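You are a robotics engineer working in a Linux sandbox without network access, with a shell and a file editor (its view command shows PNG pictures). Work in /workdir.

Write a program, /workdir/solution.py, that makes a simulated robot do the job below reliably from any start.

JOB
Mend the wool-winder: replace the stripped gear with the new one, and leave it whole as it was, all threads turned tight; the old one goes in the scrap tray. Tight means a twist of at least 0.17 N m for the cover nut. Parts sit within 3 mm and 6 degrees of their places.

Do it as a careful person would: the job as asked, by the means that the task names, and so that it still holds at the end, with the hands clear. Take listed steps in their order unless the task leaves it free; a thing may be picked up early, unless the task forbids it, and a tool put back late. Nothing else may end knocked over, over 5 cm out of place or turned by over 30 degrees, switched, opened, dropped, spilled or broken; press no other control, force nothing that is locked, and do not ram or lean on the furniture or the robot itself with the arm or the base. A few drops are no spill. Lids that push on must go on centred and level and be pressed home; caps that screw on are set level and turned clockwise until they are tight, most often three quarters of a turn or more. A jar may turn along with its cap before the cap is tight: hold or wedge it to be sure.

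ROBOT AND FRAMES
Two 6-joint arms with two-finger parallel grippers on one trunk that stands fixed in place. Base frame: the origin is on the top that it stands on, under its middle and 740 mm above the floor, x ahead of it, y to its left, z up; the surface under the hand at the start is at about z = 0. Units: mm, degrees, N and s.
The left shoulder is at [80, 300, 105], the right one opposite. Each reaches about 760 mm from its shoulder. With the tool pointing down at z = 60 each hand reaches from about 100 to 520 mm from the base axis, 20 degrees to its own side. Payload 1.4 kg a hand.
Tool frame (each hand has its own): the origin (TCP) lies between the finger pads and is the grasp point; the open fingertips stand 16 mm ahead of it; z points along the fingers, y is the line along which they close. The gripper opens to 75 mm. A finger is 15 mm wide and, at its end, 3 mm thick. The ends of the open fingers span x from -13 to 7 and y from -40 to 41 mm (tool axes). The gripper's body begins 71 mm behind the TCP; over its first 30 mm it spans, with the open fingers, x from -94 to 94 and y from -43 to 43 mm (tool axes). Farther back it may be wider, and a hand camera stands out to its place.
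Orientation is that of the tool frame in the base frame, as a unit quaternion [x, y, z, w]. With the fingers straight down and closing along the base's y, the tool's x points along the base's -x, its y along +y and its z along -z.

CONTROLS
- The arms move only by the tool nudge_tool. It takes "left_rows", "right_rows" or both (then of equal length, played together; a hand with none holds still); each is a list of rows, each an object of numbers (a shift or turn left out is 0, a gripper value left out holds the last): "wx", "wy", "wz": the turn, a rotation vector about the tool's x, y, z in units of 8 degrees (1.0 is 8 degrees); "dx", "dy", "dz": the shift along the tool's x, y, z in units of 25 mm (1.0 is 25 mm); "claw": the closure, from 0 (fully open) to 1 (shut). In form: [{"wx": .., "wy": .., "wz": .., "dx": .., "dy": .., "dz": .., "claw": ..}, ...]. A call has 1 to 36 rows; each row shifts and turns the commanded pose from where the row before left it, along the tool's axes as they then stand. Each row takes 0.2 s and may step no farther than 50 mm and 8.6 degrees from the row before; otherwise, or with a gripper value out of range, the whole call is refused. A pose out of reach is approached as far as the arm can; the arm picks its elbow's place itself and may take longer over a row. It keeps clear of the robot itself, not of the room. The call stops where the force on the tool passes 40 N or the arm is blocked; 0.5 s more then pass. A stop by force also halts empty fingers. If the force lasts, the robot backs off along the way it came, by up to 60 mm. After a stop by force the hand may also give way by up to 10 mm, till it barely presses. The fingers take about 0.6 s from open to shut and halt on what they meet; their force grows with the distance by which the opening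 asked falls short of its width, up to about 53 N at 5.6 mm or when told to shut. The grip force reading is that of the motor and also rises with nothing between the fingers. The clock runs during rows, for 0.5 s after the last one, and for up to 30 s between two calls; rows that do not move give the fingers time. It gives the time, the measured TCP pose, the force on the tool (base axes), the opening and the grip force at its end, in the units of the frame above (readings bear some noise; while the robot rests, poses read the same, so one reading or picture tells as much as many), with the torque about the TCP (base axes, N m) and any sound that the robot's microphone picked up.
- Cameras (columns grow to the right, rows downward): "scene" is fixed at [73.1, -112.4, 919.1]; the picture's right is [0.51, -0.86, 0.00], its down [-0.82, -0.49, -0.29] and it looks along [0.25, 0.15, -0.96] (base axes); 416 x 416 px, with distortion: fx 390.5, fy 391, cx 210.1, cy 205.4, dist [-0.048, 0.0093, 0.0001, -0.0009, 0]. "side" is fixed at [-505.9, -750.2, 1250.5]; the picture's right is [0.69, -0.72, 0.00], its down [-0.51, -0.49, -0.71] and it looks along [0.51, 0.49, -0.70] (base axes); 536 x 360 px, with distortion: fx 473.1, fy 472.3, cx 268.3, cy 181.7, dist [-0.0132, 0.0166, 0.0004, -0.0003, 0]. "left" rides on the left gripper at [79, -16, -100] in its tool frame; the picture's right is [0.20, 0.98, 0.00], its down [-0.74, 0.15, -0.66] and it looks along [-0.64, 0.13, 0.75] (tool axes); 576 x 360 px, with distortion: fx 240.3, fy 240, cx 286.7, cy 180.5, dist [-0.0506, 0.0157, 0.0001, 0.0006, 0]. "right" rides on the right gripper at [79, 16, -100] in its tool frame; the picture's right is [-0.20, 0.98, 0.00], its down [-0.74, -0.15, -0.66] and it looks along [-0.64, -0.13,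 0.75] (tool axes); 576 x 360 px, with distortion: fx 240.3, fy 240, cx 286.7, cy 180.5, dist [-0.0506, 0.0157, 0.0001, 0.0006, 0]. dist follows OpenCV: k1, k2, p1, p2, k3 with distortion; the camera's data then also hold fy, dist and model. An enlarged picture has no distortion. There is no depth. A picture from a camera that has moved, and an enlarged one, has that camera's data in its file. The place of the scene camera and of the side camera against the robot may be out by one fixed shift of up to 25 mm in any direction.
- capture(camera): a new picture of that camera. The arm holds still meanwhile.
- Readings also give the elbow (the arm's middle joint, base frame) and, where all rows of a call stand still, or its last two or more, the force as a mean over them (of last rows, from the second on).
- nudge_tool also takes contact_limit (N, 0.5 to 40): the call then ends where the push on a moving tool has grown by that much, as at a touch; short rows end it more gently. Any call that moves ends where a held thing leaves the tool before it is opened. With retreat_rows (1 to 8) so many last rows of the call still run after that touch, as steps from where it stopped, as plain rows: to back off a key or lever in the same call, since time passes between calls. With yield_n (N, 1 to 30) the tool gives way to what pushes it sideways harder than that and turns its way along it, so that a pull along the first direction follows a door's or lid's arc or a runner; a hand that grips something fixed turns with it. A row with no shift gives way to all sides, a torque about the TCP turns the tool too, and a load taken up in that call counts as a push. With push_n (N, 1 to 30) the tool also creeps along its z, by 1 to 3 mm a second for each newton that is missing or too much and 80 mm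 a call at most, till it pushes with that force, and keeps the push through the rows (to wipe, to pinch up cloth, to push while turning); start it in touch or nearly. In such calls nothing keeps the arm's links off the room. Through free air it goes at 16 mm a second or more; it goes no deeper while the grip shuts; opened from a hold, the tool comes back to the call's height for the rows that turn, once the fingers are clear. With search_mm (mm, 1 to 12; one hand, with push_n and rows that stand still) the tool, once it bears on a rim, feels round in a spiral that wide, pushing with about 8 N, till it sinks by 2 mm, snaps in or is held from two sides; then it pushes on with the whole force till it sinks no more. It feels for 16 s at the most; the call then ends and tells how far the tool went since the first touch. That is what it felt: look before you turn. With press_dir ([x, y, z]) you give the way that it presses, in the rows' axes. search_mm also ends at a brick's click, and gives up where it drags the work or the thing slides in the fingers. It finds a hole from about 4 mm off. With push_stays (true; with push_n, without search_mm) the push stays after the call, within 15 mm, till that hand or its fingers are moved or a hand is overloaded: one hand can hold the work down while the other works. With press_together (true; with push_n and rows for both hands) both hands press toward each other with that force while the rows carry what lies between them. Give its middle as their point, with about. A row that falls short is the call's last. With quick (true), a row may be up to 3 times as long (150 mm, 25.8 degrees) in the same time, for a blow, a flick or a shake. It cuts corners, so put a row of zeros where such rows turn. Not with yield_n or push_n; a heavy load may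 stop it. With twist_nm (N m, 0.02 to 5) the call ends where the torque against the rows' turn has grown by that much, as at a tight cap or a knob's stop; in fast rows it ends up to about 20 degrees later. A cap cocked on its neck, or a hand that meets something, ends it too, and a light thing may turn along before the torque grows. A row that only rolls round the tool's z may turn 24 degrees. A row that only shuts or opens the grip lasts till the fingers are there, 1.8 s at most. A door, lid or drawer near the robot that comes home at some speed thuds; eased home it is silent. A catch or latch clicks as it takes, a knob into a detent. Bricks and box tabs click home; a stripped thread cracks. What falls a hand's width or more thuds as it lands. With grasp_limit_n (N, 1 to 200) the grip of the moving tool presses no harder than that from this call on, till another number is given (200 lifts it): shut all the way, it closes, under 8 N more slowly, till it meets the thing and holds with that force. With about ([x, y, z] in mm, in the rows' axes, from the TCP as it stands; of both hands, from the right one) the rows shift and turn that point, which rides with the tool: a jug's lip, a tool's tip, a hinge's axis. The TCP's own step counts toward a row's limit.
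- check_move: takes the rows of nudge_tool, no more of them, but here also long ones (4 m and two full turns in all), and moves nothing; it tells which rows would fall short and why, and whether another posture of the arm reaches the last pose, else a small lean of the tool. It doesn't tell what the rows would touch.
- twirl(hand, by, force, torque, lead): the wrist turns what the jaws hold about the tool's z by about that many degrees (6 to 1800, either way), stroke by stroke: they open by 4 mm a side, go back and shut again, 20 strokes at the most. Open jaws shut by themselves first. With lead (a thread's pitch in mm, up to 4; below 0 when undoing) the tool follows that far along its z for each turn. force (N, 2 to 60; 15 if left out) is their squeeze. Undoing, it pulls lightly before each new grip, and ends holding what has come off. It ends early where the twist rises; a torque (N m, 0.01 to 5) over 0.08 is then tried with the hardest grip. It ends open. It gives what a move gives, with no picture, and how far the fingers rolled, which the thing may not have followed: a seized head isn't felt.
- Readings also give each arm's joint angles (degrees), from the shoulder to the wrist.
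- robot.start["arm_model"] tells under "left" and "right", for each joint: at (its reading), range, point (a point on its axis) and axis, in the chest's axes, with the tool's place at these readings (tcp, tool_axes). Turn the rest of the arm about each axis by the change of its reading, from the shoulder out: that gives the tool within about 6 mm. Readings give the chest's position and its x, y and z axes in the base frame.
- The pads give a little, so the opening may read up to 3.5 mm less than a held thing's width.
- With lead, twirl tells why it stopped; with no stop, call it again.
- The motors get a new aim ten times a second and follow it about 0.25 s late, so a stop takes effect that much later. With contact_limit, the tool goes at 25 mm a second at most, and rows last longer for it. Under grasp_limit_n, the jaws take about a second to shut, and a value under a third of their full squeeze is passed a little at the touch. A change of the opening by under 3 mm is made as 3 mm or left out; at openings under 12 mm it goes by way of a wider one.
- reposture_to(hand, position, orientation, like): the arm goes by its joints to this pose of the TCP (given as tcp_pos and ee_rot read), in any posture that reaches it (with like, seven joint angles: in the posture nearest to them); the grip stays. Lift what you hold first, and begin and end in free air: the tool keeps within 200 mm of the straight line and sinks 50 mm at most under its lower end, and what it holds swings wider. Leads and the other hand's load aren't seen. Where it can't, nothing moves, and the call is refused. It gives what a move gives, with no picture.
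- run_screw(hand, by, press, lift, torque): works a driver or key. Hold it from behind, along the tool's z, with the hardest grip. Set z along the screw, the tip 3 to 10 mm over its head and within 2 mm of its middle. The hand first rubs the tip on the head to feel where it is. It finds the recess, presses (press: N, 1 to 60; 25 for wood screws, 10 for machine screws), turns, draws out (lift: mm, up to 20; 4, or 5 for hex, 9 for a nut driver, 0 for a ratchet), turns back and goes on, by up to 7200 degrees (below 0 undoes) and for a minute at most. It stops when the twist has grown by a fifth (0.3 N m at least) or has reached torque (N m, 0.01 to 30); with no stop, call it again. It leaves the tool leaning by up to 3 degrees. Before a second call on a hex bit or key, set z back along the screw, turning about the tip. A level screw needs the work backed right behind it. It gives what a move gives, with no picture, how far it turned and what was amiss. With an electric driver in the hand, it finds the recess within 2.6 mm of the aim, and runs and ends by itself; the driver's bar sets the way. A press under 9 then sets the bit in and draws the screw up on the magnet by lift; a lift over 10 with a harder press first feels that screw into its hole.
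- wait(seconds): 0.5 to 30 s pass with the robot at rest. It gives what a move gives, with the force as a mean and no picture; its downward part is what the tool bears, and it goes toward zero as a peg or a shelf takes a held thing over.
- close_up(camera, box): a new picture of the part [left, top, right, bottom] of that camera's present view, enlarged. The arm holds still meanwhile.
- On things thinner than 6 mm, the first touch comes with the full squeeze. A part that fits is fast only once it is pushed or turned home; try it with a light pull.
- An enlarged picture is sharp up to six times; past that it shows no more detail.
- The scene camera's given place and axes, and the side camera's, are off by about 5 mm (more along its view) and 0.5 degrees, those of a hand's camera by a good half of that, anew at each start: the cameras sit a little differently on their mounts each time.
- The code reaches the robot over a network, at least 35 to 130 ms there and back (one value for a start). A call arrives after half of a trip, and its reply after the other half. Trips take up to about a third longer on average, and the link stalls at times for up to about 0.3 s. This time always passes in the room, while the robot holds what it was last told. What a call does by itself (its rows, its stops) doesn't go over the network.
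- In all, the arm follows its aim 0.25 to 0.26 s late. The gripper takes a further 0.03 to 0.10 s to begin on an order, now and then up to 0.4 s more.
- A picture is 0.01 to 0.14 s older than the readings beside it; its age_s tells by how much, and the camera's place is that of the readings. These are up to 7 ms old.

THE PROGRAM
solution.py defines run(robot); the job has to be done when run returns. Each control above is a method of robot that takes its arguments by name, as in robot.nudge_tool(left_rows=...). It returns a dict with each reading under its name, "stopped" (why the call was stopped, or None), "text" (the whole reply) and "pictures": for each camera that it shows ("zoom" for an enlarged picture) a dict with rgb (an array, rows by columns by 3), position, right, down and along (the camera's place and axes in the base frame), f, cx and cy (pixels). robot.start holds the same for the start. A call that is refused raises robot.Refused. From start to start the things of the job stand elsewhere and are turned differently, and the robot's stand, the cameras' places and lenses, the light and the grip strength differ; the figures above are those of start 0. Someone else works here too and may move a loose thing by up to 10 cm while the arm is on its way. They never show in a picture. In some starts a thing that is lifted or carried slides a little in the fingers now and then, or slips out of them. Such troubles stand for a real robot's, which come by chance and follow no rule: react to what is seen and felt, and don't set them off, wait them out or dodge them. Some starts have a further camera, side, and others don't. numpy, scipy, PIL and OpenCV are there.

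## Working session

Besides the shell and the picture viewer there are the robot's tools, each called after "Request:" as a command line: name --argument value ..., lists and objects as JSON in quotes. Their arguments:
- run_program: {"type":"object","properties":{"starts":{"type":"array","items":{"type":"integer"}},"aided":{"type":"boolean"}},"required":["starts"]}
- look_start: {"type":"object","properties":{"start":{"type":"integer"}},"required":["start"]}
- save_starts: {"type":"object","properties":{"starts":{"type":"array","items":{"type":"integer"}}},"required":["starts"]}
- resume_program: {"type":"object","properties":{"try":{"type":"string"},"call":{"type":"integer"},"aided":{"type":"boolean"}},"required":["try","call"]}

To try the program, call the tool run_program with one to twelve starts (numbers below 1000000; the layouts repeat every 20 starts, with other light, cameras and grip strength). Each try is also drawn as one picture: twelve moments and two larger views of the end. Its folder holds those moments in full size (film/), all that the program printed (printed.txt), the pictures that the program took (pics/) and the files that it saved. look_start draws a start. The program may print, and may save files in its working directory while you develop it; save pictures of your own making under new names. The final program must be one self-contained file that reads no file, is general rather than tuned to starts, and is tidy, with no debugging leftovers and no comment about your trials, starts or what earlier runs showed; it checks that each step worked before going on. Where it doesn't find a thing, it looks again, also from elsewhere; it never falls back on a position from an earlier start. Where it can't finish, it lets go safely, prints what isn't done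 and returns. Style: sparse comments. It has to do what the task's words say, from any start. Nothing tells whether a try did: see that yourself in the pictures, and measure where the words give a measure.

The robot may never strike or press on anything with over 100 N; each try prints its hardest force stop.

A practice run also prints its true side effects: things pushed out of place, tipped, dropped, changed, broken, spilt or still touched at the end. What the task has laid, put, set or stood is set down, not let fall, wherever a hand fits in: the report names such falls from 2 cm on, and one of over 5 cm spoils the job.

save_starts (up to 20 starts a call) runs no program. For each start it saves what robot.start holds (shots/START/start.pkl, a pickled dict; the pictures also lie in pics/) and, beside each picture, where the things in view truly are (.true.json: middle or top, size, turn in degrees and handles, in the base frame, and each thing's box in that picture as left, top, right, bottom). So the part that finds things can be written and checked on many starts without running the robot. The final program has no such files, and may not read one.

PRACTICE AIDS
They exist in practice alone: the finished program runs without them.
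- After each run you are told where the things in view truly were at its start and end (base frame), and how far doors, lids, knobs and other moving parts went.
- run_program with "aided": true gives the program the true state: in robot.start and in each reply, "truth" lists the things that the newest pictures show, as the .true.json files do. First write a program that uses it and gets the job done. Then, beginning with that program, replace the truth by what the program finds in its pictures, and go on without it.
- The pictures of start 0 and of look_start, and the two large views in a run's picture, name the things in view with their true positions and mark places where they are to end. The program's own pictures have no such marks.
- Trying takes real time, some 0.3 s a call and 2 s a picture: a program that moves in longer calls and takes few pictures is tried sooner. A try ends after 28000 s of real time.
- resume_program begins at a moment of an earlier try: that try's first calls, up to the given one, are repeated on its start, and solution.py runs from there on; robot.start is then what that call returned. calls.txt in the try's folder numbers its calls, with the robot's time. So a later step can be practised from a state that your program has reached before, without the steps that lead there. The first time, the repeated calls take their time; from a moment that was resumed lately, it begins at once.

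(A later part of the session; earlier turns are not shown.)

```bash
cd /workdir && sed -n 36,52p src/i_job.py; cat exp/harness.py exp/full.py exp/dbg.py exp/mock.py; cat /tmp/sub.py /tmp/dry.sh; cat show.sh; ls runs | tail -20; ls exp; ls /tmp/*.py
```

```text
    def hold_poses(self, arm, spots, hands):
        """Poses in which the shut hand bears on the winder: (merit, room from the other hand, pose, tip)."""
        points = np.vstack([put(self.pose_of(part), part.skin) for part in self.parts] + [put(self.board, LEAFLET)])
        others, found = np.vstack([put(T, hand_skin(75)) for T in hands]), []
        for (rank, spot), lean, swing, roll in product(enumerate(put(self.belief.winder(), spots)), range(20, 61, 10),
                                                       range(-60, 61, 20), range(-100, 101, 25)):
            R = turn((0, 0, arm.azimuth(spot) + swing)) @ turn((0, -lean, 0)) @ downward(spot, roll - swing)[:3, :3]
            tip = np.r_[np.clip(-30 * R[2, :2], (-4, -2.5), (5, 2.5)), 16]
            T = frame(spot - R @ tip, R)
            room = self.clearance(others, [T, raised(T, 20)], 0, most=50)
            ease = min(1, (room - 5) / 25)
            if ease > 0.2:
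                ease = min(ease, (self.clearance(points, [raised(T, 12), raised(T, 30)], 0) - 3) / 5)
            if ease > 0.2:
                ease = min(ease, (min(arm.slack(T), arm.slack(raised(T, 30))) - 2) / 8)
            if ease > 0.2:

# ================= development harness (not part of the final program)
import pickle, time, sys, os, types
np.set_printoptions(precision=2, suppress=True, linewidth=200)
OUT = open('dev.txt', 'a') if not globals().get('OFFLINE') else sys.stdout
def say(*a):
    print(*a, file=OUT); OUT.flush()
class Logged:
    def __init__(s, robot, n=0):
        s.r, s.n, s.log, s.truth, s.start, s.Refused, s.t = robot, n, [], {}, robot.start, robot.Refused, 0
        s.keep('start', {}, robot.start, 0)
    def keep(s, name, kw, rep, dt):
        for t in rep.get('truth') or []: s.truth[t['name']] = t
        r = dict(rep); s.t = r.get('time_s', s.t)
        r['pictures'] = {c: {k: v for k, v in p.items() if k != 'rgb'} for c, p in (rep.get('pictures') or {}).items()}
        with open('log.pkl', 'ab') as f: pickle.dump(dict(n=s.n, name=name, kw=kw, rep=r, dt=dt), f)
        s.last = rep
    def __getattr__(s, name):
        def call(**kw):
            t = time.time(); rep = getattr(s.r, name)(**kw); s.n += 1
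            s.keep(name, kw, rep, time.time() - t)
            if name == 'nudge_tool' and 'out of reach' in rep['text']: say('      [%d] %s' % (s.n, rep['text'][rep['text'].find('out of reach') + 47:][:200].split(chr(10))[0]))
            if rep.get('stopped') or rep.get('heard'): say('      [%d] %s heard=%s' % (s.n, (rep.get('stopped') or '')[:110], rep.get('heard')))
            return rep
        return call
def _register():
    m = types.ModuleType('sol_dev'); sys.modules['sol_dev'] = m
    for k, v in list(globals().items()):
        if isinstance(v, type) and v.__module__ in (__name__, 'sol_dev', 'builtins') and k[0].isupper() and v.__name__ == k:
            v.__module__ = 'sol_dev'; setattr(m, k, v)
def checkpoint(job, tag=''):
    _register()
    class P(pickle.Pickler):
        def persistent_id(s, o): return 'robot' if isinstance(o, Logged) else None
    with open('ck_%04d.pkl' % job.robot.n, 'wb') as f: P(f).dump(job)
    say('== checkpoint', job.robot.n, tag, 't=%.0f' % job.robot.t)
def restore(run, n, robot):
    _register()
    class U(pickle.Unpickler):
        def persistent_load(s, p): return robot
    return U(open('/workdir/runs/%s/ck_%04d.pkl' % (run, n), 'rb')).load()
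def tell(job, *names, cam='left'):
    r = job.robot.capture(camera=cam)
    for t in r.get('truth') or []:
        if any(n in t['name'] for n in names): say('      truth', t['name'], t.get('centre'), t['yaw'], t.get('tilt'), t.get('foot_top_z'))
def brief(T): return '(%.1f %.1f %.1f yaw %.1f tilt %.1f)' % (*T[:3, 3], yaw_of(T @ downward((0, 0, 0), 0)) if T[2, 2] < 0 else yaw_of(T), min(tilt_of(T), 180 - tilt_of(T)))
def record(arm, aim):
    with open('stiff.pkl', 'ab') as f: pickle.dump((arm.name, arm.reading_for(aim, arm.q)[1], arm.q, arm.force, arm.torque), f)
def resumed(robot, run, n):
    job = restore(run, n, Logged(robot, n))
    start = pickle.load(open('/workdir/shots/%d/start.pkl' % (int(run.split('start')[1].split('_')[0]) % 20), 'rb'))
    fresh = Job(types.SimpleNamespace(start=start))
    for k, v in vars(fresh).items():
        if not hasattr(job, k): setattr(job, k, v)
    if not hasattr(job.belief, 'play'): job.belief.play = fresh.belief.play
    for a, b in zip(job.arms, fresh.arms):
        for k, v in vars(b).items():
            if not hasattr(a, k): setattr(a, k, v)
    for a, b in zip(job.parts, fresh.parts):
        vars(a).update({k: v for k, v in vars(b).items() if k not in ('holder', 'T')})
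        if run < '011' and a.holder == 'winder': a.T = a.seat
    return job
def keep_fit(job, arm, part, fit):
    if globals().get('OFFLINE'): return
    with open('fits.pkl', 'ab') as f:
        pickle.dump(dict(n=job.robot.n, name=part.name, holder=getattr(part.holder, 'name', part.holder), T=fit.T, guess=inv(arm.camera()) @ job.pose_of(part), views=len(fit.probes), camera=arm.camera(),
             tools=[(a.pose(), a.width) for a in job.arms], poses=[job.pose_of(p) for p in job.parts], index=job.parts.index(part), match=fit.match,
             dots=[(p.view.project(put(fit.T, p.rows[:, :3])), p.weigh(fit.T, 0.3)[1]) for p in fit.probes]), f)

def stage(job, f, *a, tries=3):
    import traceback
    for k in range(tries):
        say('=====', f.__name__, *[getattr(x, 'name', '') for x in a], 'n', job.robot.n, 't %.0f' % job.robot.t, time.strftime('%H:%M:%S'))
        try:
            f(*a); checkpoint(job, f.__name__); return True
        except Setback as e:
            say('SETBACK', e); tell(job, ''); checkpoint(job, 'setback')
            for arm in job.arms:
                if arm.held and arm.width < arm.held.width - 5: job.assign(arm.held, None)
                if arm.held: arm.go(raised(arm.pose(), 20), 3); job.set_down(arm, job.parking(arm))
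                else: arm.jaws(min(75, arm.width + 15)); arm.go(raised(arm.pose(), 25), 5)
    raise RuntimeError('gave up')

def run(robot):
    job = Job(Logged(robot))
    job.work(job.plan())
import pickle, glob, sys, time
from PIL import Image
for f in sorted(glob.glob('/workdir/src/[a-z]_*.py')): exec(compile(open(f).read(), f, 'exec'))
np.set_printoptions(precision=2, suppress=True, linewidth=170)
def show(fit, k=0, scale=2.0, crop=True):
    p = fit.probes[k]; v = p.view
    im = cv2.resize(v.rgb, None, fx=scale, fy=scale, interpolation=cv2.INTER_CUBIC)
    uv = (v.project(put(fit.T, p.rows[:, :3])) + .5) * scale - .5
    t = p.weigh(fit.T, 0.3)[1]
    for q, w in zip(uv, t):
        cv2.circle(im, tuple(np.int32(q * 16)), 16, (255, 255, 0) if w > .5 else (255, 0, 255), -1, cv2.LINE_AA, 4)
    if crop:
        lo = np.maximum(uv.min(0) - 25, 0).astype(int); hi = (uv.max(0) + 25).astype(int)
        im = im[lo[1]:hi[1], lo[0]:hi[0]]
    return im
def wire(im, v, T, solid, scale, col=(0, 255, 255)):
    uv = (v.project(put(T, solid.points)) + .5) * scale - .5
    cv2.polylines(im, [cv2.convexHull(np.int32(uv * 16))], True, col, 1, cv2.LINE_AA, 4)
def sheet(ims, out='/workdir/pics/m.png', width=1900):
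    x = y = h = 0; pos = []
    for im in ims:
        if x + im.shape[1] > width and x: x = 0; y += h; h = 0
        pos.append((x, y)); x += im.shape[1] + 2; h = max(h, im.shape[0] + 2)
    W = Image.new('RGB', (max(p[0] + im.shape[1] for p, im in zip(pos, ims)), y + h))
    for p, im in zip(pos, ims): W.paste(Image.fromarray(np.ascontiguousarray(im)), p)
    W.save(out)
def shots(run, h='left'):
    """groups of pictures at one hand pose: (index, reading, [views], truth)"""
    L = pickle.load(open(f'/workdir/runs/{run}/log.pkl', 'rb')); out = []; last = None; fresh = True
    for i, l in enumerate(L):
        r = l['rep']
        if h + '_tcp_pos' in r: last = r; fresh = True
        if l['kw'].get('camera') == h:
            if fresh: out.append((i, last, [], r.get('truth'))); fresh = False
            out[-1][2].append(View(list(r['pictures'].values())[0]))
    return out
def tool_of(r, h='left'): return frame(r[h + '_tcp_pos'], Rotation.from_quat(r[h + '_ee_rot']).as_matrix())
OFFLINE = True
os_ = __import__('os')
exec(compile(open('/workdir/exp/harness.py').read(), 'harness', 'exec'))
def load_log(run):
    L = []
    with open(f'/workdir/runs/{run}/log.pkl', 'rb') as f:
        while True:
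            try: L.append(pickle.load(f))
            except EOFError: break
    files = sorted(glob.glob(f'/workdir/runs/{run}/pics/*.png'), key=lambda f: int(f.split('/')[-1].split('_')[0]))
    todo = [l for l in L[1:] if l['rep']['pictures']]
    later = [f for f in files if not f.split('/')[-1].startswith('000_')]
    if not 0 <= len(later) - len(todo) <= 1: print('pictures', len(later), 'calls', len(todo))
    for l, f in zip(todo, later[-len(todo):] if len(later) > len(todo) else later): l['file'] = f
    return L
def with_rgb(run, l):
    for c, p in l['rep'].get('pictures', {}).items():
        if 'rgb' not in p: p['rgb'] = np.array(Image.open(l.get('file') or '/workdir/runs/%s/pics/000_%s.png' % (run, c)).convert('RGB'))
    return l['rep']
class Replay:
    """gives the logged replies in order"""
    Refused = RuntimeError
    def __init__(s, run, n=0):
        s.run, s.L, s.n, s.t = run, {l['n']: l for l in load_log(run)}, n, 0
        s.start = with_rgb(run, s.L[0]) if 0 in s.L else None
    def __getattr__(s, name):
        def call(**kw):
            s.n += 1; l = s.L[s.n]; assert l['name'] == name, (s.n, l['name'], name)
            s.last = with_rgb(s.run, l); return s.last
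        return call
def replay(run, n): return restore(run, n, Replay(run, n))
import json
def truths(s):
    def things(f):
        j = json.load(open(f)); return j if isinstance(j, list) else j['things']
    return {t['name']: t for f in sorted(glob.glob(f'/workdir/shots/{s}/pics/*.true.json')) for t in things(f) if 'centre' in t and t['centre'][2] > 0}
def true_job(s, robot=None):
    st = pickle.load(open(f'/workdir/shots/{s}/start.pkl', 'rb')); T = truths(s)
    job = Job(robot or types.SimpleNamespace(start=st)); P = lambda n, z: flat(*T[n]['centre'][:2], z, T[n]['yaw'])
    job.belief.set_winder(P('winder base', 0)); job.board = P('project board', 6); job.tray.T = P('scrap tray', 6); job.new.T = P('new gear', 6)
    return job
def rectify(view, T, z, centre, half, scale=10, gain=1.0, circles=()):
    """top view of the plane z of the body whose pose in the camera is T"""
    n = int(2 * half * scale); g = (np.arange(n) + .5) / scale - half
    X, Y = np.meshgrid(centre[0] + g, centre[1] - g)
    uv = view.project(put(T, np.stack([X, Y, 0 * X + z], -1))).astype(np.float32)
    im = cv2.remap(view.rgb, uv[..., 0], uv[..., 1], cv2.INTER_CUBIC)
    im = (255 * (im / 255.) ** (1 / gain)).astype(np.uint8)
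    for r in circles: cv2.circle(im, (n * 8 - 8, n * 8 - 8), int(r * scale * 16), (255, 0, 255), 1, cv2.LINE_AA, 4)
    return im
def sightings(run, ns, extra=None):
    """for checkpoints followed by sight_winder: (fit, views at that pose)"""
    out = []
    for n in ns:
        job = replay(run, n); arm = job.left; L = job.robot.L; views = []; k = n + 1
        while k in L and L[k]['name'] in ('capture', 'close_up'):
            views.append(View(list(with_rgb(run, L[k])['pictures'].values())[0])); k += 1
        arm.read = views[0].T @ inv(arm.mount)
        out.append((job, views))
    return out
exec(open('/workdir/exp/dbg.py').read())
import traceback
say = lambda *a: None
checkpoint = tell = lambda *a, **k: None
class Mock:
    Refused = RuntimeError
    def __init__(s, st):
        s.start, s.n, s.t, s.notes, s.job = st, 0, 0, [], None
        s.state = {k: v for k, v in st.items() if k.startswith(('left_', 'right_'))}; s.step = ''
    def check_move(s, **kw): return {'text': 'every row is in reach'}
    def nudge_tool(s, left_rows=None, right_rows=None, **kw):
        job = s.job; s.n += 1
        arm = job.left if left_rows else job.right; rows = left_rows or right_rows; T, q, w = arm.read, arm.q, arm.width; worst = 99; poses = []
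        for r in rows:
            v = np.array([r.get(k, 0) for k in ('dx', 'dy', 'dz', 'wx', 'wy', 'wz')]) * (25, 25, 25, 8, 8, 8)
            assert norm(v[:3]) <= 50 and norm(v[3:]) <= 8.6
            T = T @ twist(v); q2 = arm.chain.solve(T, q); q = q if q2 is None else q2; worst = min(worst, -50 if q2 is None else arm.chain.slack(q)); poses.append(T)
            if 'claw' in r: w = 75 * (1 - r['claw']); w = (arm.held.width if arm.held else s.gripped) if r['claw'] == 1 else w
        s.t += 0.5 + 0.2 * len(rows)
        if worst < 0: s.notes.append('%s %s limit %.0f at %s' % (s.step, arm.name, worst, brief(T)))
        other = job.other(arm); c = job.clearance(put(other.pose(), hand_skin(round(other.width))), poses, w, None, 30)
        if c < 8: s.notes.append('%s hands %.0f' % (s.step, c))
        if len(rows) > 3 and not s.quiet:
            c = job.clearance(job.obstacles(arm, [p for p in job.parts if norm((job.pose_of(p) - T)[:2, 3]) < 4 or norm((job.pose_of(p) - poses[0])[:2, 3]) < 4]), poses[1:], w)
            if c < 1.5: s.notes.append('%s %s clearance %.1f at %s' % (s.step, arm.name, c, brief(poses[0]) + brief(T) + str([p.name for p in job.parts if p.holder is not arm and job.clearance(put(job.pose_of(p), p.skin), poses[1:], w) < 1.5])))
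        h = arm.name + '_'
        s.state.update({h + 'tcp_pos': T[:3, 3], h + 'ee_rot': Rotation.from_matrix(T[:3, :3]).as_quat(), h + 'grip_width': w, h + 'joint angles': np.insert(q, 2, 0)})
        return dict(s.state, stopped=None, heard='')
    gripped, quiet = 0, False
def mock_job(s):
    st = pickle.load(open(f'/workdir/shots/{s}/start.pkl', 'rb')); robot = Mock(st); job = robot.job = true_job(s, robot)
    job.survey = lambda: None; job.sight_winder = job.sight = job.spot = lambda *a, **k: True
    def grip(arm, part, force): robot.gripped = part.width; arm.jaws(0); robot.gripped = 0
    job.grip = grip; turn_nut = job.turn_nut
    def turning(nut, T, by, push=0, **kw):
        r = turn_nut(nut, T, by); job.left.torque = np.array([0, 0, 0.4 * (nut.T[2, 3] < NUT_FOOT - 0.01 and by < 0)]); return r
    job.turn_nut = turning; job.sits = lambda p: True
    for arm in job.arms:
        def lower(T, beyond, arm=arm):
            robot.quiet = True; arm.go(raised(T, THREAD * (arm.held in job.nuts and T[2, 3] > 50)), 5); robot.quiet = False; return 0
        def bear(T, force, aim, at=0, arm=arm): arm.heard += 'pop snap'; return T
        arm.lower, arm.bear, arm.find_fingertips, arm.look = lower, bear, lambda: True, lambda *a, **k: [None]
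    return job
def dry(s):
    global search
    job = mock_job(s); t0 = time.time(); real = search; search = lambda *a, **k: (job.tray.T, 1); places = []
    for what, step, *things in job.plan():
        job.robot.step = what[:18]
        try: step(*things)
        except Setback as e: job.robot.notes.append('%s SETBACK %s' % (what, e)); break
        if things and things[0].holder is None: places.append('%s(%.0f,%.0f)' % (things[0].name.split()[-1], *things[0].T[:2, 3]))
    else: job.withdraw()
    search = real
    print(s, 'calls', job.robot.n, 't %.0f' % job.robot.t, 'cpu %.0f' % (time.time() - t0), *places)
    for n in list(dict.fromkeys(job.robot.notes))[:6]: print('    ', n)
    return job
if __name__ == '__main__' and sys.argv[1:]:
    for s in sys.argv[1:]: dry(int(s)); sys.stdout.flush()
def sub(path, a, b, count=1):
    path = '/workdir/' + path
    s = open(path).read()
    assert a in s, (path, a)
    open(path, 'w').write(s.replace(a, b, count))
cd /workdir; export OMP_NUM_THREADS=1; python3 exp/mock.py $1 > /tmp/m1.txt 2>&1 & python3 exp/mock.py $2 > /tmp/m2.txt 2>&1; wait; cat /tmp/m1.txt /tmp/m2.txt | cut -c1-200
#!/bin/bash
# show.sh run [grep -v patterns]
R=$(ls -d /workdir/runs/$1* | head -1); tail -n 4 $R/printed.txt
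sed 's/stopped in row \([0-9]*\) (\(left\|right\) hand): the force on the tool changed by as much as was asked.*heard/touch \1 heard/; s/ heard=None//; s/  */ /g; s/\[ /[/g' $R/dev.txt | cut -c1-${W:-170}
013_start17
013_start18
013_start2
013_start3
013_start4
013_start6
013_start7
013_start9
014_start20
014_start21
014_start22
014_start23
014_start24
014_start25
014_start26
014_start27
014_start28
014_start29
014_start34
014_start39
base.py
bundle.py
dbg.py
e1.py
e2.py
e3.py
e4.py
e5.py
e6.py
e7.py
e8.py
e9.py
full.py
harness.py
mock.py
vis0.py
/tmp/a.py
/tmp/a1.py
/tmp/a2.py
/tmp/a3.py
/tmp/a4.py
/tmp/a5.py
/tmp/b.py
/tmp/c.py
/tmp/c1.py
/tmp/d.py
/tmp/e.py
/tmp/f.py
/tmp/g.py
/tmp/h.py
/tmp/s.py
/tmp/sub.py
```

```bash
cd /workdir && cat shots/0/pics/000_scene.true.json | head -c 3500; echo; ls shots/0/pics; du -sh runs; df -h . | tail -1
```

```text
{"time_s": 0.0, "things": [{"name": "winder base", "centre": [337.0, 159.0, 52.0], "size": [260.0, 85.0, 91.0], "yaw": -67.0, "tilt": 0, "foot_top_z": [6.0, 97.0], "box": [115, 146, 224, 193]}, {"name": "gear cover", "centre": [331.0, 173.0, 48.0], "size": [214.0, 40.0, 19.0], "yaw": -67.0, "tilt": 0, "foot_top_z": [39.0, 58.0], "box": [118, 150, 208, 177]}, {"name": "drive gear", "centre": [317.0, 207.0, 38.0], "size": [53.0, 53.0, 36.0], "yaw": -67.0, "tilt": 0, "foot_top_z": [20.0, 56.0], "box": [138, 169, 157, 176]}, {"name": "new gear", "centre": [222.0, -159.0, 15.0], "size": [35.0, 35.0, 18.0], "yaw": -103.0, "tilt": 0, "foot_top_z": [6.0, 24.0], "box": [252, 267, 269, 285]}, {"name": "cover nut", "centre": [296.0, 257.0, 53.0], "size": [25.0, 25.0, 18.0], "yaw": -67.0, "tilt": 0, "foot_top_z": [44.0, 62.0], "box": [119, 151, 131, 163]}, {"name": "cover nut", "centre": [367.0, 89.0, 53.0], "size": [25.0, 25.0, 18.0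], "yaw": -67.0, "tilt": 0, "foot_top_z": [44.0, 62.0], "box": [195, 161, 205, 173]}, {"name": "hand wheel", "centre": [317.0, 207.0, 65.0], "size": [54.0, 54.0, 38.0], "yaw": -67.0, "tilt": 0, "foot_top_z": [46.0, 84.0], "box": [135, 149, 158, 171]}, {"name": "winding cone", "centre": [346.0, 138.0, 84.0], "size": [50.0, 48.0, 76.0], "yaw": -56.0, "tilt": 0, "foot_top_z": [46.0, 122.0], "box": [168, 147, 188, 175]}, {"name": "stripped gear", "centre": [334.0, 166.0, 29.0], "size": [35.0, 35.0, 18.0], "yaw": -60.0, "tilt": 0, "foot_top_z": [20.0, 38.0]}, {"name": "scrap", "top": [373.0, -235.0, 10.0], "size": [94.0, 79.0], "yaw": -91.0}, {"name": "scrap tray", "centre": [373.0, -235.0, 17.0], "size": [100.0, 85.0, 22.0], "yaw": -91.0, "tilt": 0, "foot_top_z": [6.0, 28.0], "box": [293, 211, 347, 262]}, {"name": "project board", "centre": [317.0, 61.0, 3.0], "size": [740.0, 280.0, 6.0], "yaw": -91.0, "tilt": 0, "foot_top_z": [0.0, 6.0], "box": [57, 91, 361, 329]}, {"name": "winder leaflet", "centre": [579.0, 29.0, 133.0], "size": [420.0, 193.0, 265.0], "yaw": -91.0, "tilt": 0, "foot_top_z": [0.0, 265.0], "box": [175, -7, 388, 190]}]}
000_left.json
000_left.png
000_left.true.json
000_right.json
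000_right.png
000_right.true.json
000_scene.json
000_scene.png
000_scene.true.json
000_side.json
000_side.png
000_side.true.json
3.4G	runs
/dev/vda        252G  4.8G   77G   6% /
```

```bash
cd /workdir && cat > /tmp/st.py <<'E'
import pickle,glob,re,collections
C=collections.Counter(); H=collections.Counter(); D=collections.defaultdict(list)
for f in glob.glob('runs/014*/log.pkl')+glob.glob('runs/011*/log.pkl'):
    with open(f,'rb') as h:
        while True:
            try: l=pickle.load(h)
            except EOFError: break
            r=l['rep']; D[l['name']].append(l['dt'])
            if r.get('stopped'): C[re.sub(r'-?\d+(\.\d+)?','N',r['stopped'])[:330]]+=1
            if r.get('heard'): H[re.sub(r'-?\d+(\.\d+)?','N',r['heard'])]+=1
for k,v in C.most_common(): print(v,k)
print(H)
for k,v in D.items(): print(k,len(v),sum(v)/len(v))
E
python3 /tmp/st.py; W=150 ./show.sh 014_start20 | grep -v "winder left\|winder right" | sed -n 1,140p
```

```text
152 stopped in row N (left hand): the force on the tool changed by as much as was asked; the commanded pose now lies on the row's line, as far along as the tool got
62 stopped in row N (right hand): the force on the tool changed by as much as was asked; the commanded pose now lies on the row's line, as far along as the tool got
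31 stopped in row N (left hand): the torque grew by the amount asked; the commanded pose is now the measured one
10 stopped in row N (left hand): the force on the tool passed its limit at N N (the readings are from after the stop); the commanded pose is now the measured one
7 stopped in row N (left hand): the held thing left the tool; the commanded pose is now the measured one
1 stopped in row N (right hand): the force on the tool passed its limit at N N (the readings are from after the stop); the commanded pose is now the measured one
Counter({'pop': 24, 'snap': 12})
start 13 0.0
nudge_tool 5897 6.142681292806699
capture 660 0.8364404288205234
close_up 1743 0.7197436869178636
check_move 25 2.8299068069458007
===== prepare n 0 t 0 08:01:36
tips 0.88 0.88 [75.34 -12.95 -93.19]
tips 0.88 0.88 [73.5 16.32 -92.89]
== checkpoint 40 prepare t=55
===== pull_off cone n 40 t 55 08:03:21
 hold 29.93194073910695 (374.2 50.3 34.6 yaw -1.2 tilt 40.0) [112. -8. 19.7]
 check 5 every row is in reach
 [56] touch 9
 lower [0.25 1.67 1.7 ] [0.65 0.15 0.04] [-0.9 -0.6 0.3] True
 [57] touch 6
 lower [-0.12 1.17 1.68] [0.42 0.22 0.15] [-1.2 -0.2 0.3] True
 bear right -8 [0.35 -1.58 -1.78] [-0.58 -0.33 -0.44] [0.3 -1.1 8.7] 0.0
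 bear right -16 [0.92 -3.18 -3.72] [-1.03 0.05 -0.49] [-1.6 -1.3 12.4] 0.0
 bear right -24 [-0.96 -3.2 -5.75] [-1.27 0.31 -0.55] [-2.2 -1.8 19.2] 0.0
 at grasp [-0.33 0.01 0.01 -0.02 0.01 -0.03] [-0.6 -0.1 0.6]
 bear left 4 [0.39 0.07 0.99] [-0.25 0.07 -0.11] [0. 0.4 0. ] 30.0
 bear left 8 [-0.76 -0.92 1.58] [-0.25 0.06 -0.22] [0.1 -0.2 -3.5] 30.0
 bear left 12 [-0.97 -1.03 1.87] [-0.25 0.06 -0.22] [0.8 -0.2 -7. ] 30.0
 [74] heard=pop
 bear left 16 [-1.69 -2.27 6.47] [-1.01 -0.23 -0.21] [2.7 0.1 -0.3] 30.0
 truth winder base [337.0, 160.0, 51.0] -67.0 0 [6.0, 97.0]
 truth winding cone [343.0, 137.0, 106.0] -56.0 1 [68.0, 145.0]
 sight 81 cone 0.67 120 [0.21 -0.57 0. 0.19 -0.22 0.02] (342.4 142.7 68.5 yaw -65.9 tilt 0.9)
 sight 83 cone 0.68 119 [0.05 0.18 -0.07 0. -0.06 -0. ] (365.1 375.1 26.1 yaw -65.7 tilt 0.5)
 [85] touch 10
 lower [-0.37 0.48 1.94] [0.04 -0.11 -0.16] [-0.8 0.7 0.3] True
 [86] touch 4
 lower [-0.25 0.39 1.95] [0.04 -0.11 -0.16] [-0.1 -0.3 0.4] True
 sight 89 cone 0.72 195 [-0.28 -0.18 0.19 0.28 0.46 0. ] (365.7 376.1 8.1 yaw -66.1 tilt 0.6)
 truth winding cone [370.0, 368.0, 44.0] -56.0 0 [6.0, 82.0]
== checkpoint 90 pull_off t=137
===== pull_off hand wheel n 90 t 137 08:08:05
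 hold 30.58623158596147 (370.0 91.6 78.2 yaw 77.3 tilt 40.0) [76. 0. 62.4]
 check 6 right hand would fall short: row 2, 3, 4, 5 (row 2: joint 4 at its end (1 is at the shoulder); short by 37.0 mm and 9.0 degrees; another post
 winder tries ['0.50', '0.50', '0.50'] 1850
 winder tries ['0.50', '0.49', '0.49'] 2033
 [109] touch 7
 lower [-0.89 0.57 2.21] [0.22 -0.13 0.04] [-0.9 -0.6 0. ] True
 [110] touch 7
 lower [-0.4 1.04 1.28] [0.34 0.27 0.07] [1.2 -1.1 1.4] True
 bear right -8 [0.98 -1.27 -2.11] [-0.72 -0.26 -0.05] [2.9 0.3 10.1] 0.0
 bear right -16 [1.28 -1.79 -3.52] [-0.92 -0.14 -0.33] [0. -1.3 13.4] 0.0
 bear right -24 [1.41 -2.1 -5.24] [-1.37 -0.12 -0.51] [0.2 -0.3 19.9] 0.0
 at grasp [-0.22 -0.21 -0.05 -0.06 -0.02 0.21] [1.9 -0.5 -0.5]
 bear left 4 [0.04 -1.2 1.36] [-0.2 -0.31 -0.08] [1.3 0. -0.6] 52.8
 bear left 8 [0.14 -1.09 1.56] [-0.2 -0.31 -0.08] [0.4 0.4 -1.6] 52.8
 bear left 12 [-0.05 -1.8 1.85] [-0.04 -0.33 -0.09] [-1. 0.1 -6. ] 52.8
 bear left 16 [0.06 -2. 2.26] [-0.18 -0.15 -0.08] [1. 1.1 -7.6] 52.8
 [129] heard=pop
 bear left 20 [0.35 -3.13 4.58] [-0.77 -0.32 0.08] [0. 1.8 -2.7] 52.8
 truth winder base [337.0, 160.0, 51.0] -67.0 0 [6.0, 97.0]
 truth hand wheel [317.0, 201.0, 90.0] -67.0 3 [70.0, 111.0]
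 sight 135 hand wheel 0.67 179 [-0.16 0.17 0.35 0.2 0.07 -1.94] (315.8 206.6 72.5 yaw -68.1 tilt 2.3)
 sight 137 hand wheel 0.65 181 [0.25 0.34 -0.1 0.26 -0.17 -0.56] (257.9 352.9 24.7 yaw -68.6 tilt 0.3)
 [139] touch 10
 lower [-0.41 0.05 2.45] [-0.18 -0.11 0.13] [0.8 0.4 1. ] True
 [140] touch 3
 lower [-0.29 -0.45 2.45] [-0.18 -0.11 -0.04] [0.1 0.4 0.4] True
 sight 143 hand wheel 0.70 222 [-0.61 0.21 -0.57 0.19 0.8 -0.27] (257.6 352.8 7.9 yaw -68.5 tilt 0.6)
 truth hand wheel [262.0, 345.0, 25.0] -67.0 0 [6.0, 44.0]
== checkpoint 144 pull_off t=220
===== unscrew cover nut n 144 t 220 08:12:39
 at grasp [-0.14 -0.01 0.53 -0.05 0.16 0.17] [-1.2 0.1 -0.2]
 turned 240 of 240 rise 0.67 [0.27 1.2 -0.3 ] [0.7 0.8 2.2] [0.08 0.2 -0.06] 23.8
 turned 239 of 240 rise 1.33 [0.45 0.63 -0.14] [-1. 1. -1.2] [0. -0.15 -0.04] 24.0
 turned 239 of 240 rise 2.00 [-0.08 1.34 -0.61] [0.4 0.1 0. ] [0.02 -0.18 -0.06] 23.8
 turned 240 of 240 rise 2.66 [0.44 0.46 -0.43] [0.9 0.7 2.1] [-0.07 0.01 -0.03] 24.0
 turned 240 of 240 rise 3.33 [0.14 0.35 0.37] [0.5 -0.5 0.2] [0.07 -0.16 -0.04] 24.0
 turned 239 of 240 rise 3.99 [0.37 0.46 0.02] [0.2 0.4 0.9] [0.02 -0.21 -0.07] 24.0
 turned 240 of 240 rise 4.66 [0.36 0.36 -0.31] [-0.3 -0.4 0. ] [0.03 0.12 0. ] 24.0
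 turned 240 of 240 rise 5.32 [0.14 0.55 0.07] [1.4 0.4 2.2] [0.05 0.18 -0.07] 24.0
 turned 240 of 240 rise 5.99 [0.02 0.45 -0.56] [0.2 0.6 -1.2] [0.05 -0.09 -0.02] 23.8
 turned 240 of 240 rise 6.66 [-0.47 0.54 0.19] [-0.2 0.4 -0.2] [0.01 -0.03 -0.01] 24.0
 bear left 7 [0.43 -0.48 2.33] [-0.25 -0.27 -0.29] [-1.4 0.6 -0.2] 24.0
 sight 205 cover nut 0.81 110 [-2.45 2.85 0.09 -0.32 0.33 -15.87] (294.2 259.7 63.6 yaw 154.1 tilt 0.6)
 sight 207 cover nut 0.83 108 [-0.19 0.09 0.5 -0.05 -0.73 -3.02] (388.9 291.0 26.1 yaw -30.5 tilt 1.0)
 [209] touch 12
 lower [0.39 0.7 0.88] [0.02 -0.01 -0.14] [-0.6 -0.3 -0.7] True
 sight 212 cover nut 0.75 184 [0.5 -0.98 -0.23 0.18 0.27 -0.67] (389.6 290.8 6.7 yaw -28.9 tilt 0.3)
 truth cover nut [393.0, 283.0, 15.0] -12.0 0 [6.0, 24.0]
 truth cover nut [367.0, 90.0, 53.0] -67.0 0 [44.0, 62.0]
== checkpoint 213 unscrew t=420
===== unscrew cover nut n 213 t 420 08:23:24
 at grasp [-0.09 -0.23 0.26 -0.07 0.1 0.19] [-0.4 0.1 0.8]
 turned 71 of 72 rise 0.20 [-0.35 0.03 -0.19] [-1.3 3.2 0.2] [-0.07 0.13 -0.04] 24.0
 turned 235 of 236 rise 0.85 [0.49 -0.78 0.06] [-0.9 0.4 0. ] [-0.05 -0.14 -0.04] 24.0
 turned 235 of 236 rise 1.51 [0.19 -0.29 0.07] [0.8 -0.6 0.9] [-0.02 -0.23 -0.04] 23.5
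 turned 236 of 236 rise 2.16 [0.42 -0.21 0.28] [2.4 -1.2 0.9] [0.09 0.2 -0.05] 24.0
 turned 235 of 236 rise 2.81 [0.03 -1. 0.37] [1.4 -1.8 1.8] [0.06 -0.03 -0.02] 23.8
 turned 235 of 236 rise 3.47 [0.59 -0.18 -0.12] [-3. -0.2 -0.7] [-0.03 -0.22 -0.02] 24.0
 turned 235 of 236 rise 4.12 [0.47 -0.48 -0.34] [-0.3 0. 0.7] [-0.03 -0.13 -0.07] 23.8
 turned 236 of 236 rise 4.78 [0.02 -0.66 0.52] [0.5 -0.1 2. ] [0.07 0. -0.01] 24.0
 turned 236 of 236 rise 5.43 [0.1 -0.31 0.44] [0.8 -1.2 1.8] [0.01 0.04 -0.05] 23.8
 turned 236 of 236 rise 6.09 [0.39 -0.31 0.89] [1.8 -1.1 2.3] [0.03 -0.04 -0.03] 24.0
 turned 235 of 236 rise 6.74 [0.49 -0.47 -0.19] [0.5 -0.8 0.4] [0.02 0. -0.06] 24.0
 bear left 7 [2.22 -2.82 4.59] [-0.95 -0.29 -0.44] [-0.8 0.7 -0.8] 24.0
 sight 281 cover nut 0.84 104 [0.73 2.07 0.51 0.19 -0.23 -19.27] (367.0 94.8 63.5 yaw -178.6 tilt 0.3)
 sight 283 cover nut 0.81 104 [-0.2 -0.15 -0.63 -0.2 0.36 -1. ] (412.0 230.4 25.5 yaw 17.2 tilt 0.3)
 [285] touch 12
 lower [-0.39 0.28 0.97] [0.32 0.13 0.08] [-0.1 -0.3 2.1] True
 sight 288 cover nut 0.79 196 [0.08 -0.81 -0.67 0.58 -0.4 -0.52] (412.5 230.6 6.3 yaw 17.4 tilt 1.0)
 truth cover nut [393.0, 283.0, 15.0] -12.0 0 [6.0, 24.0]
 truth cover nut [414.0, 223.0, 15.0] 35.0 0 [6.0, 24.0]
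== checkpoint 289 unscrew t=624
===== lift_off cover n 289 t 624 08:33:52
 at grasp [-0.28 0. -0.35 0.17 -0.28 0.17] [0. 0.7 0.6]
 sight 302 cover 0.80 673 [0.17 0.76 0. -0.23 0.06 0.11] (331.8 179.5 61.8 yaw -65.9 tilt 0.3)
 sight 306 cover 0.77 676 [0.12 -0.07 0.12 0.02 0.15 0.02] (265.7 101.3 25.6 yaw -66.0 tilt 0.3)
 [308] touch 11
 lower [0.33 -0.03 0.89] [0.02 0.11 0.07] [0.4 -0.3 0. ] True
 sight 313 cover 0.78 743 [-0.04 0.23 -0.18 -0.53 -0.06 -0.17] (267.6 100.6 6.7 yaw -66.0 tilt 0.6)
 truth gear cover [268.0, 96.0, 16.0] -67.0 0 [6.0, 25.0]
 truth cover nut [393.0, 283.0, 15.0] -12.0 0 [6.0, 24.0]
 truth cover nut [414.0, 223.0, 15.0] 35.0 0 [6.0, 24.0]
== checkpoint 314 lift_off t=651
===== lift_off stripped gear n 314 t 651 08:34:45
 at grasp [-0.09 0.16 -0.17 0.05 0.28 -0.11] [-1.9 0.4 0. ]
 sight 326 stripped gear 0.69 83 [0.03 0.44 0.69 -0.31 -0.66 0.5 ] (334.5 172.1 43.7 yaw -58.2 tilt 0.8)
 sight 328 stripped gear 0.70 83 [0.37 0.08 -0.04 0.15 -0.08 -0.17] (230.5 -6.1 25.2 yaw -50.9 tilt 0.1)
 [330] touch 11
 lower [-1.03 0.34 1.78] [-0.05 -0.15 0.09] [-0.3 0.5 1.4] True
 [331] touch 5
 lower [-1.5 0.43 1.69] [-0.05 -0.15 -0.01] [-0.1 0.7 -1.6] True
 sight 334 stripped gear 0.60 159 [0.32 0.63 0.17 -0.58 -0.81 -0.09] (229.3 -6.5 7.9 yaw -50.8 tilt 1.1)
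 truth stripped gear [229.0, -11.0, 15.0] -52.0 0 [6.0, 24.0]
== checkpoint 335 lift_off t=679
===== scrap stripped gear n 335 t 679 08:35:43
 spot stripped gear 16 0.99 (231.7 -8.5 6.0 yaw -50.8 tilt 0.0) was (229.3 -6.5 7.9 yaw -50.8 tilt 1.1)
 sight 340 stripped gear 0.52 146 [-0.34 0.92 0.81 0.39 0.03 0.02] (232.2 -7.7 6.8 yaw -50.7 tilt 0.4)
 sight 343 stripped gear 0.60 156 [-0.49 0.45 -0.44 0.28 0.1 0.04] (232.3 -7.0 6.4 yaw -50.7 tilt 0.7)
 at grasp [0.06 -0.07 0.64 -0.01 0.06 0.02] [-0.8 -0.4 0.7]
 sight 349 stripped gear 0.63 76 [-0.41 0.84 1.22 -0.15 -0.18 0.21] (232.2 -5.9 21.4 yaw -50.3 tilt 0.4)
 tray 0.88 (381.0 -230.5 6.0 yaw -89.4 tilt 0.0) was (372.4 -235.3 6.0 yaw -92.1 tilt 0.0)
 sight 353 stripped gear 0.47 75 [-0.01 -0.18 -0.24 -0.01 -0.14 -0.08] (381.2 -229.5 28.6 yaw -45.1 tilt 0.1)
 [355] touch 11
 lower [-1.24 0.06 1.66] [-0.11 -0.03 0.35] [-0.3 -0.3 1.2] True
 [356] touch 4
 lower [-1.13 -0.34 1.67] [-0.2 -0.09 0.25] [-0.7 -0.6 2.7] True
 sight 359 stripped gear 0.58 135 [0.12 0.22 -0.43 0.64 0.21 0.07] (380.2 -230.9 11.2 yaw -44.7 tilt 0.6)
 truth stripped gear [373.0, -235.0, 19.0] -46.0 0 [10.0, 28.0]
```

```bash
cd /workdir && grep -h -B3 -A2 "held thing left" runs/014*/dev.txt | cut -c1-170 | head -70; cat runs/014*/dev.txt | grep "  sight " | awk '{n=$3; i=4; if ($4 !~ /^[0-9]/) {n=$3"_"$4; i=5}; print n, $i}' | sort | awk '{a[$1]=a[$1]" "$2; c[$1]++} END {for (k in a) print k, c[k], substr(a[k],1,90)}'; cat runs/014*/dev.txt | grep "  winder [lr]" | awk '{print $2,$3}' | sort -k2 -n | head -12 | tr '\n' ' '; grep -h SETBACK runs/014*/dev.txt | sort | uniq -c
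```

```text
   turned 240 of 240 rise 0.89 [ 7.06  0.73 -1.46] [ 3.9 -0.9  1. ] [ 0.11  0.12 -0.03] 24.2
   turned 240 of 240 rise 1.56 [ 9.35  5.23 -0.38] [0.4 2.6 0.9] [-0.05 -0.16 -0.01] 23.2
   turned 240 of 240 rise 2.22 [-2.27 -7.22 -0.73] [-1.6 -4.  -3.2] [-0.17 -0.1   0.  ] 23.9
      [245] stopped in row 16 (left hand): the held thing left the tool; the commanded pose is now the measured one heard=None
   turned 127 of 240 rise 2.58 [-23.96   8.28   6.18] [-1.4 -0.3 -0.6] [0.01 0.07 0.01] 0.0
   turned 240 of 240 rise 3.24 [  2.93 -13.78   1.08] [ 1.1 -6.8 -2.1] [-0.02  0.05 -0.04] 23.7
--
      truth winder leaflet [579.0, 48.0, 133.0] -91.0 0 [0.0, 265.0]
      truth scrap tray [161.0, -187.0, 17.0] 79.0 6 [0.0, 34.0]
== checkpoint 498 setback t=797
      [499] stopped in row 1 (left hand): the held thing left the tool; the commanded pose is now the measured one heard=None
SETBACK the cover has slipped out
      truth winder base [305.0, 77.0, 52.0] -68.0 0 [6.0, 97.0]
--
      truth winder base [249.0, 111.0, 51.0] -73.0 0 [6.0, 97.0]
      truth winding cone [252.0, 87.0, 108.0] -62.0 2 [69.0, 147.0]
   sight 86 cone 0.71 118 [ 0.15 -0.21  0.26 -0.05 -0.4   0.  ] (245.1 84.8 70.8 yaw -74.1 tilt 2.1)
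      [87] stopped in row 13 (left hand): the held thing left the tool; the commanded pose is now the measured one heard=None
SETBACK the cone has slipped out
      truth winder base [249.0, 111.0, 52.0] -73.0 0 [6.0, 97.0]
--
   turned 76 of 76 rise 0.21 [-5.52  2.64  0.55] [-1.3  0.5  4.4] [-0.15 -0.04 -0.01] 23.6
   turned 84 of 84 rise 0.44 [-9.65  6.14  1.52] [-2.8  2.3 -0.5] [-0.01 -0.01 -0.03] 24.0
   turned 84 of 84 rise 0.68 [-8.74  5.56  0.4 ] [ 0.5 -2.   2.9] [ 0.05 -0.01 -0.04] 24.1
      [814] stopped in row 10 (left hand): the held thing left the tool; the commanded pose is now the measured one heard=None
   turned 70 of 84 rise 0.87 [-8.16 17.29  5.97] [ 0.8 -0.1 -0.2] [ 0.04 -0.02  0.04] 0.0
      [820] stopped in row 10 (left hand): the held thing left the tool; the commanded pose is now the measured one heard=None
   turned 70 of 84 rise 1.06 [-8.37 15.26  7.52] [ 0.   0.9 -0.4] [ 0.03  0.02 -0.01] 0.0
   turned 82 of 84 rise 1.29 [-0.95 -0.58  0.32] [-2.   0.9 -0.4] [ 0.09  0.12 -0.12] 24.0
   turned 83 of 84 rise 1.52 [-1.53 -4.84 -0.59] [-2.1 -0.2 -0.1] [-0.07 -0.03 -0.19] 24.1
   turned 76 of 76 rise 0.21 [-4.51  0.86  0.28] [-1.7 -1.6  4.8] [-0.03 -0.1  -0.03] 23.6
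      [843] stopped in row 11 (left hand): the held thing left the tool; the commanded pose is now the measured one heard=None
   turned 84 of 84 rise 0.44 [-3.92 12.09  5.04] [ 0.  -0.1  0.9] [ 0.01 -0.01 -0.02] 0.0
   turned 83 of 84 rise 0.67 [  0.58 -13.96  -3.1 ] [ 3.9 -7.7  7. ] [ 0.1   0.02 -0.05] 23.8
cover_nut 196  0.00 0.00 0.00 0.00 0.01 0.01 0.02 0.02 0.02 0.02 0.02 0.04 0.04 0.05 0.05 0.05 0.05 0.05
new_gear 85  0.32 0.34 0.48 0.48 0.48 0.48 0.48 0.50 0.51 0.51 0.52 0.55 0.55 0.56 0.57 0.58 0.59 0.59
stripped_gear 56  0.47 0.51 0.52 0.52 0.52 0.52 0.52 0.52 0.55 0.55 0.56 0.56 0.56 0.57 0.57 0.57 0.57 0.57
hand_wheel 76  0.59 0.60 0.61 0.62 0.63 0.64 0.64 0.64 0.65 0.65 0.65 0.66 0.66 0.67 0.67 0.67 0.67 0.68
cone 72  0.35 0.63 0.64 0.66 0.66 0.66 0.67 0.67 0.68 0.68 0.69 0.69 0.69 0.69 0.70 0.71 0.71 0.71
cover 80  0.05 0.08 0.08 0.12 0.41 0.41 0.48 0.49 0.49 0.63 0.67 0.74 0.76 0.76 0.76 0.76 0.77 0.77
right 0.50 right 0.50 left 0.55 left 0.56 left 0.56 left 0.56 left 0.57 left 0.58 left 0.58 left 0.58 left 0.59 left 0.59       1 SETBACK the cone has slipped out
      2 SETBACK the cover has shifted in the fingers
      1 SETBACK the cover has slipped out
      2 SETBACK the cover nut does not come off
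     10 SETBACK the cover nut has shifted in the fingers
      2 SETBACK the cover nut is not to be seen
     12 SETBACK the cover nut is not where it was
      6 SETBACK the fingers have missed the cover nut
     10 SETBACK the hand was stopped on its way
      1 SETBACK the hand wheel does not come off
```

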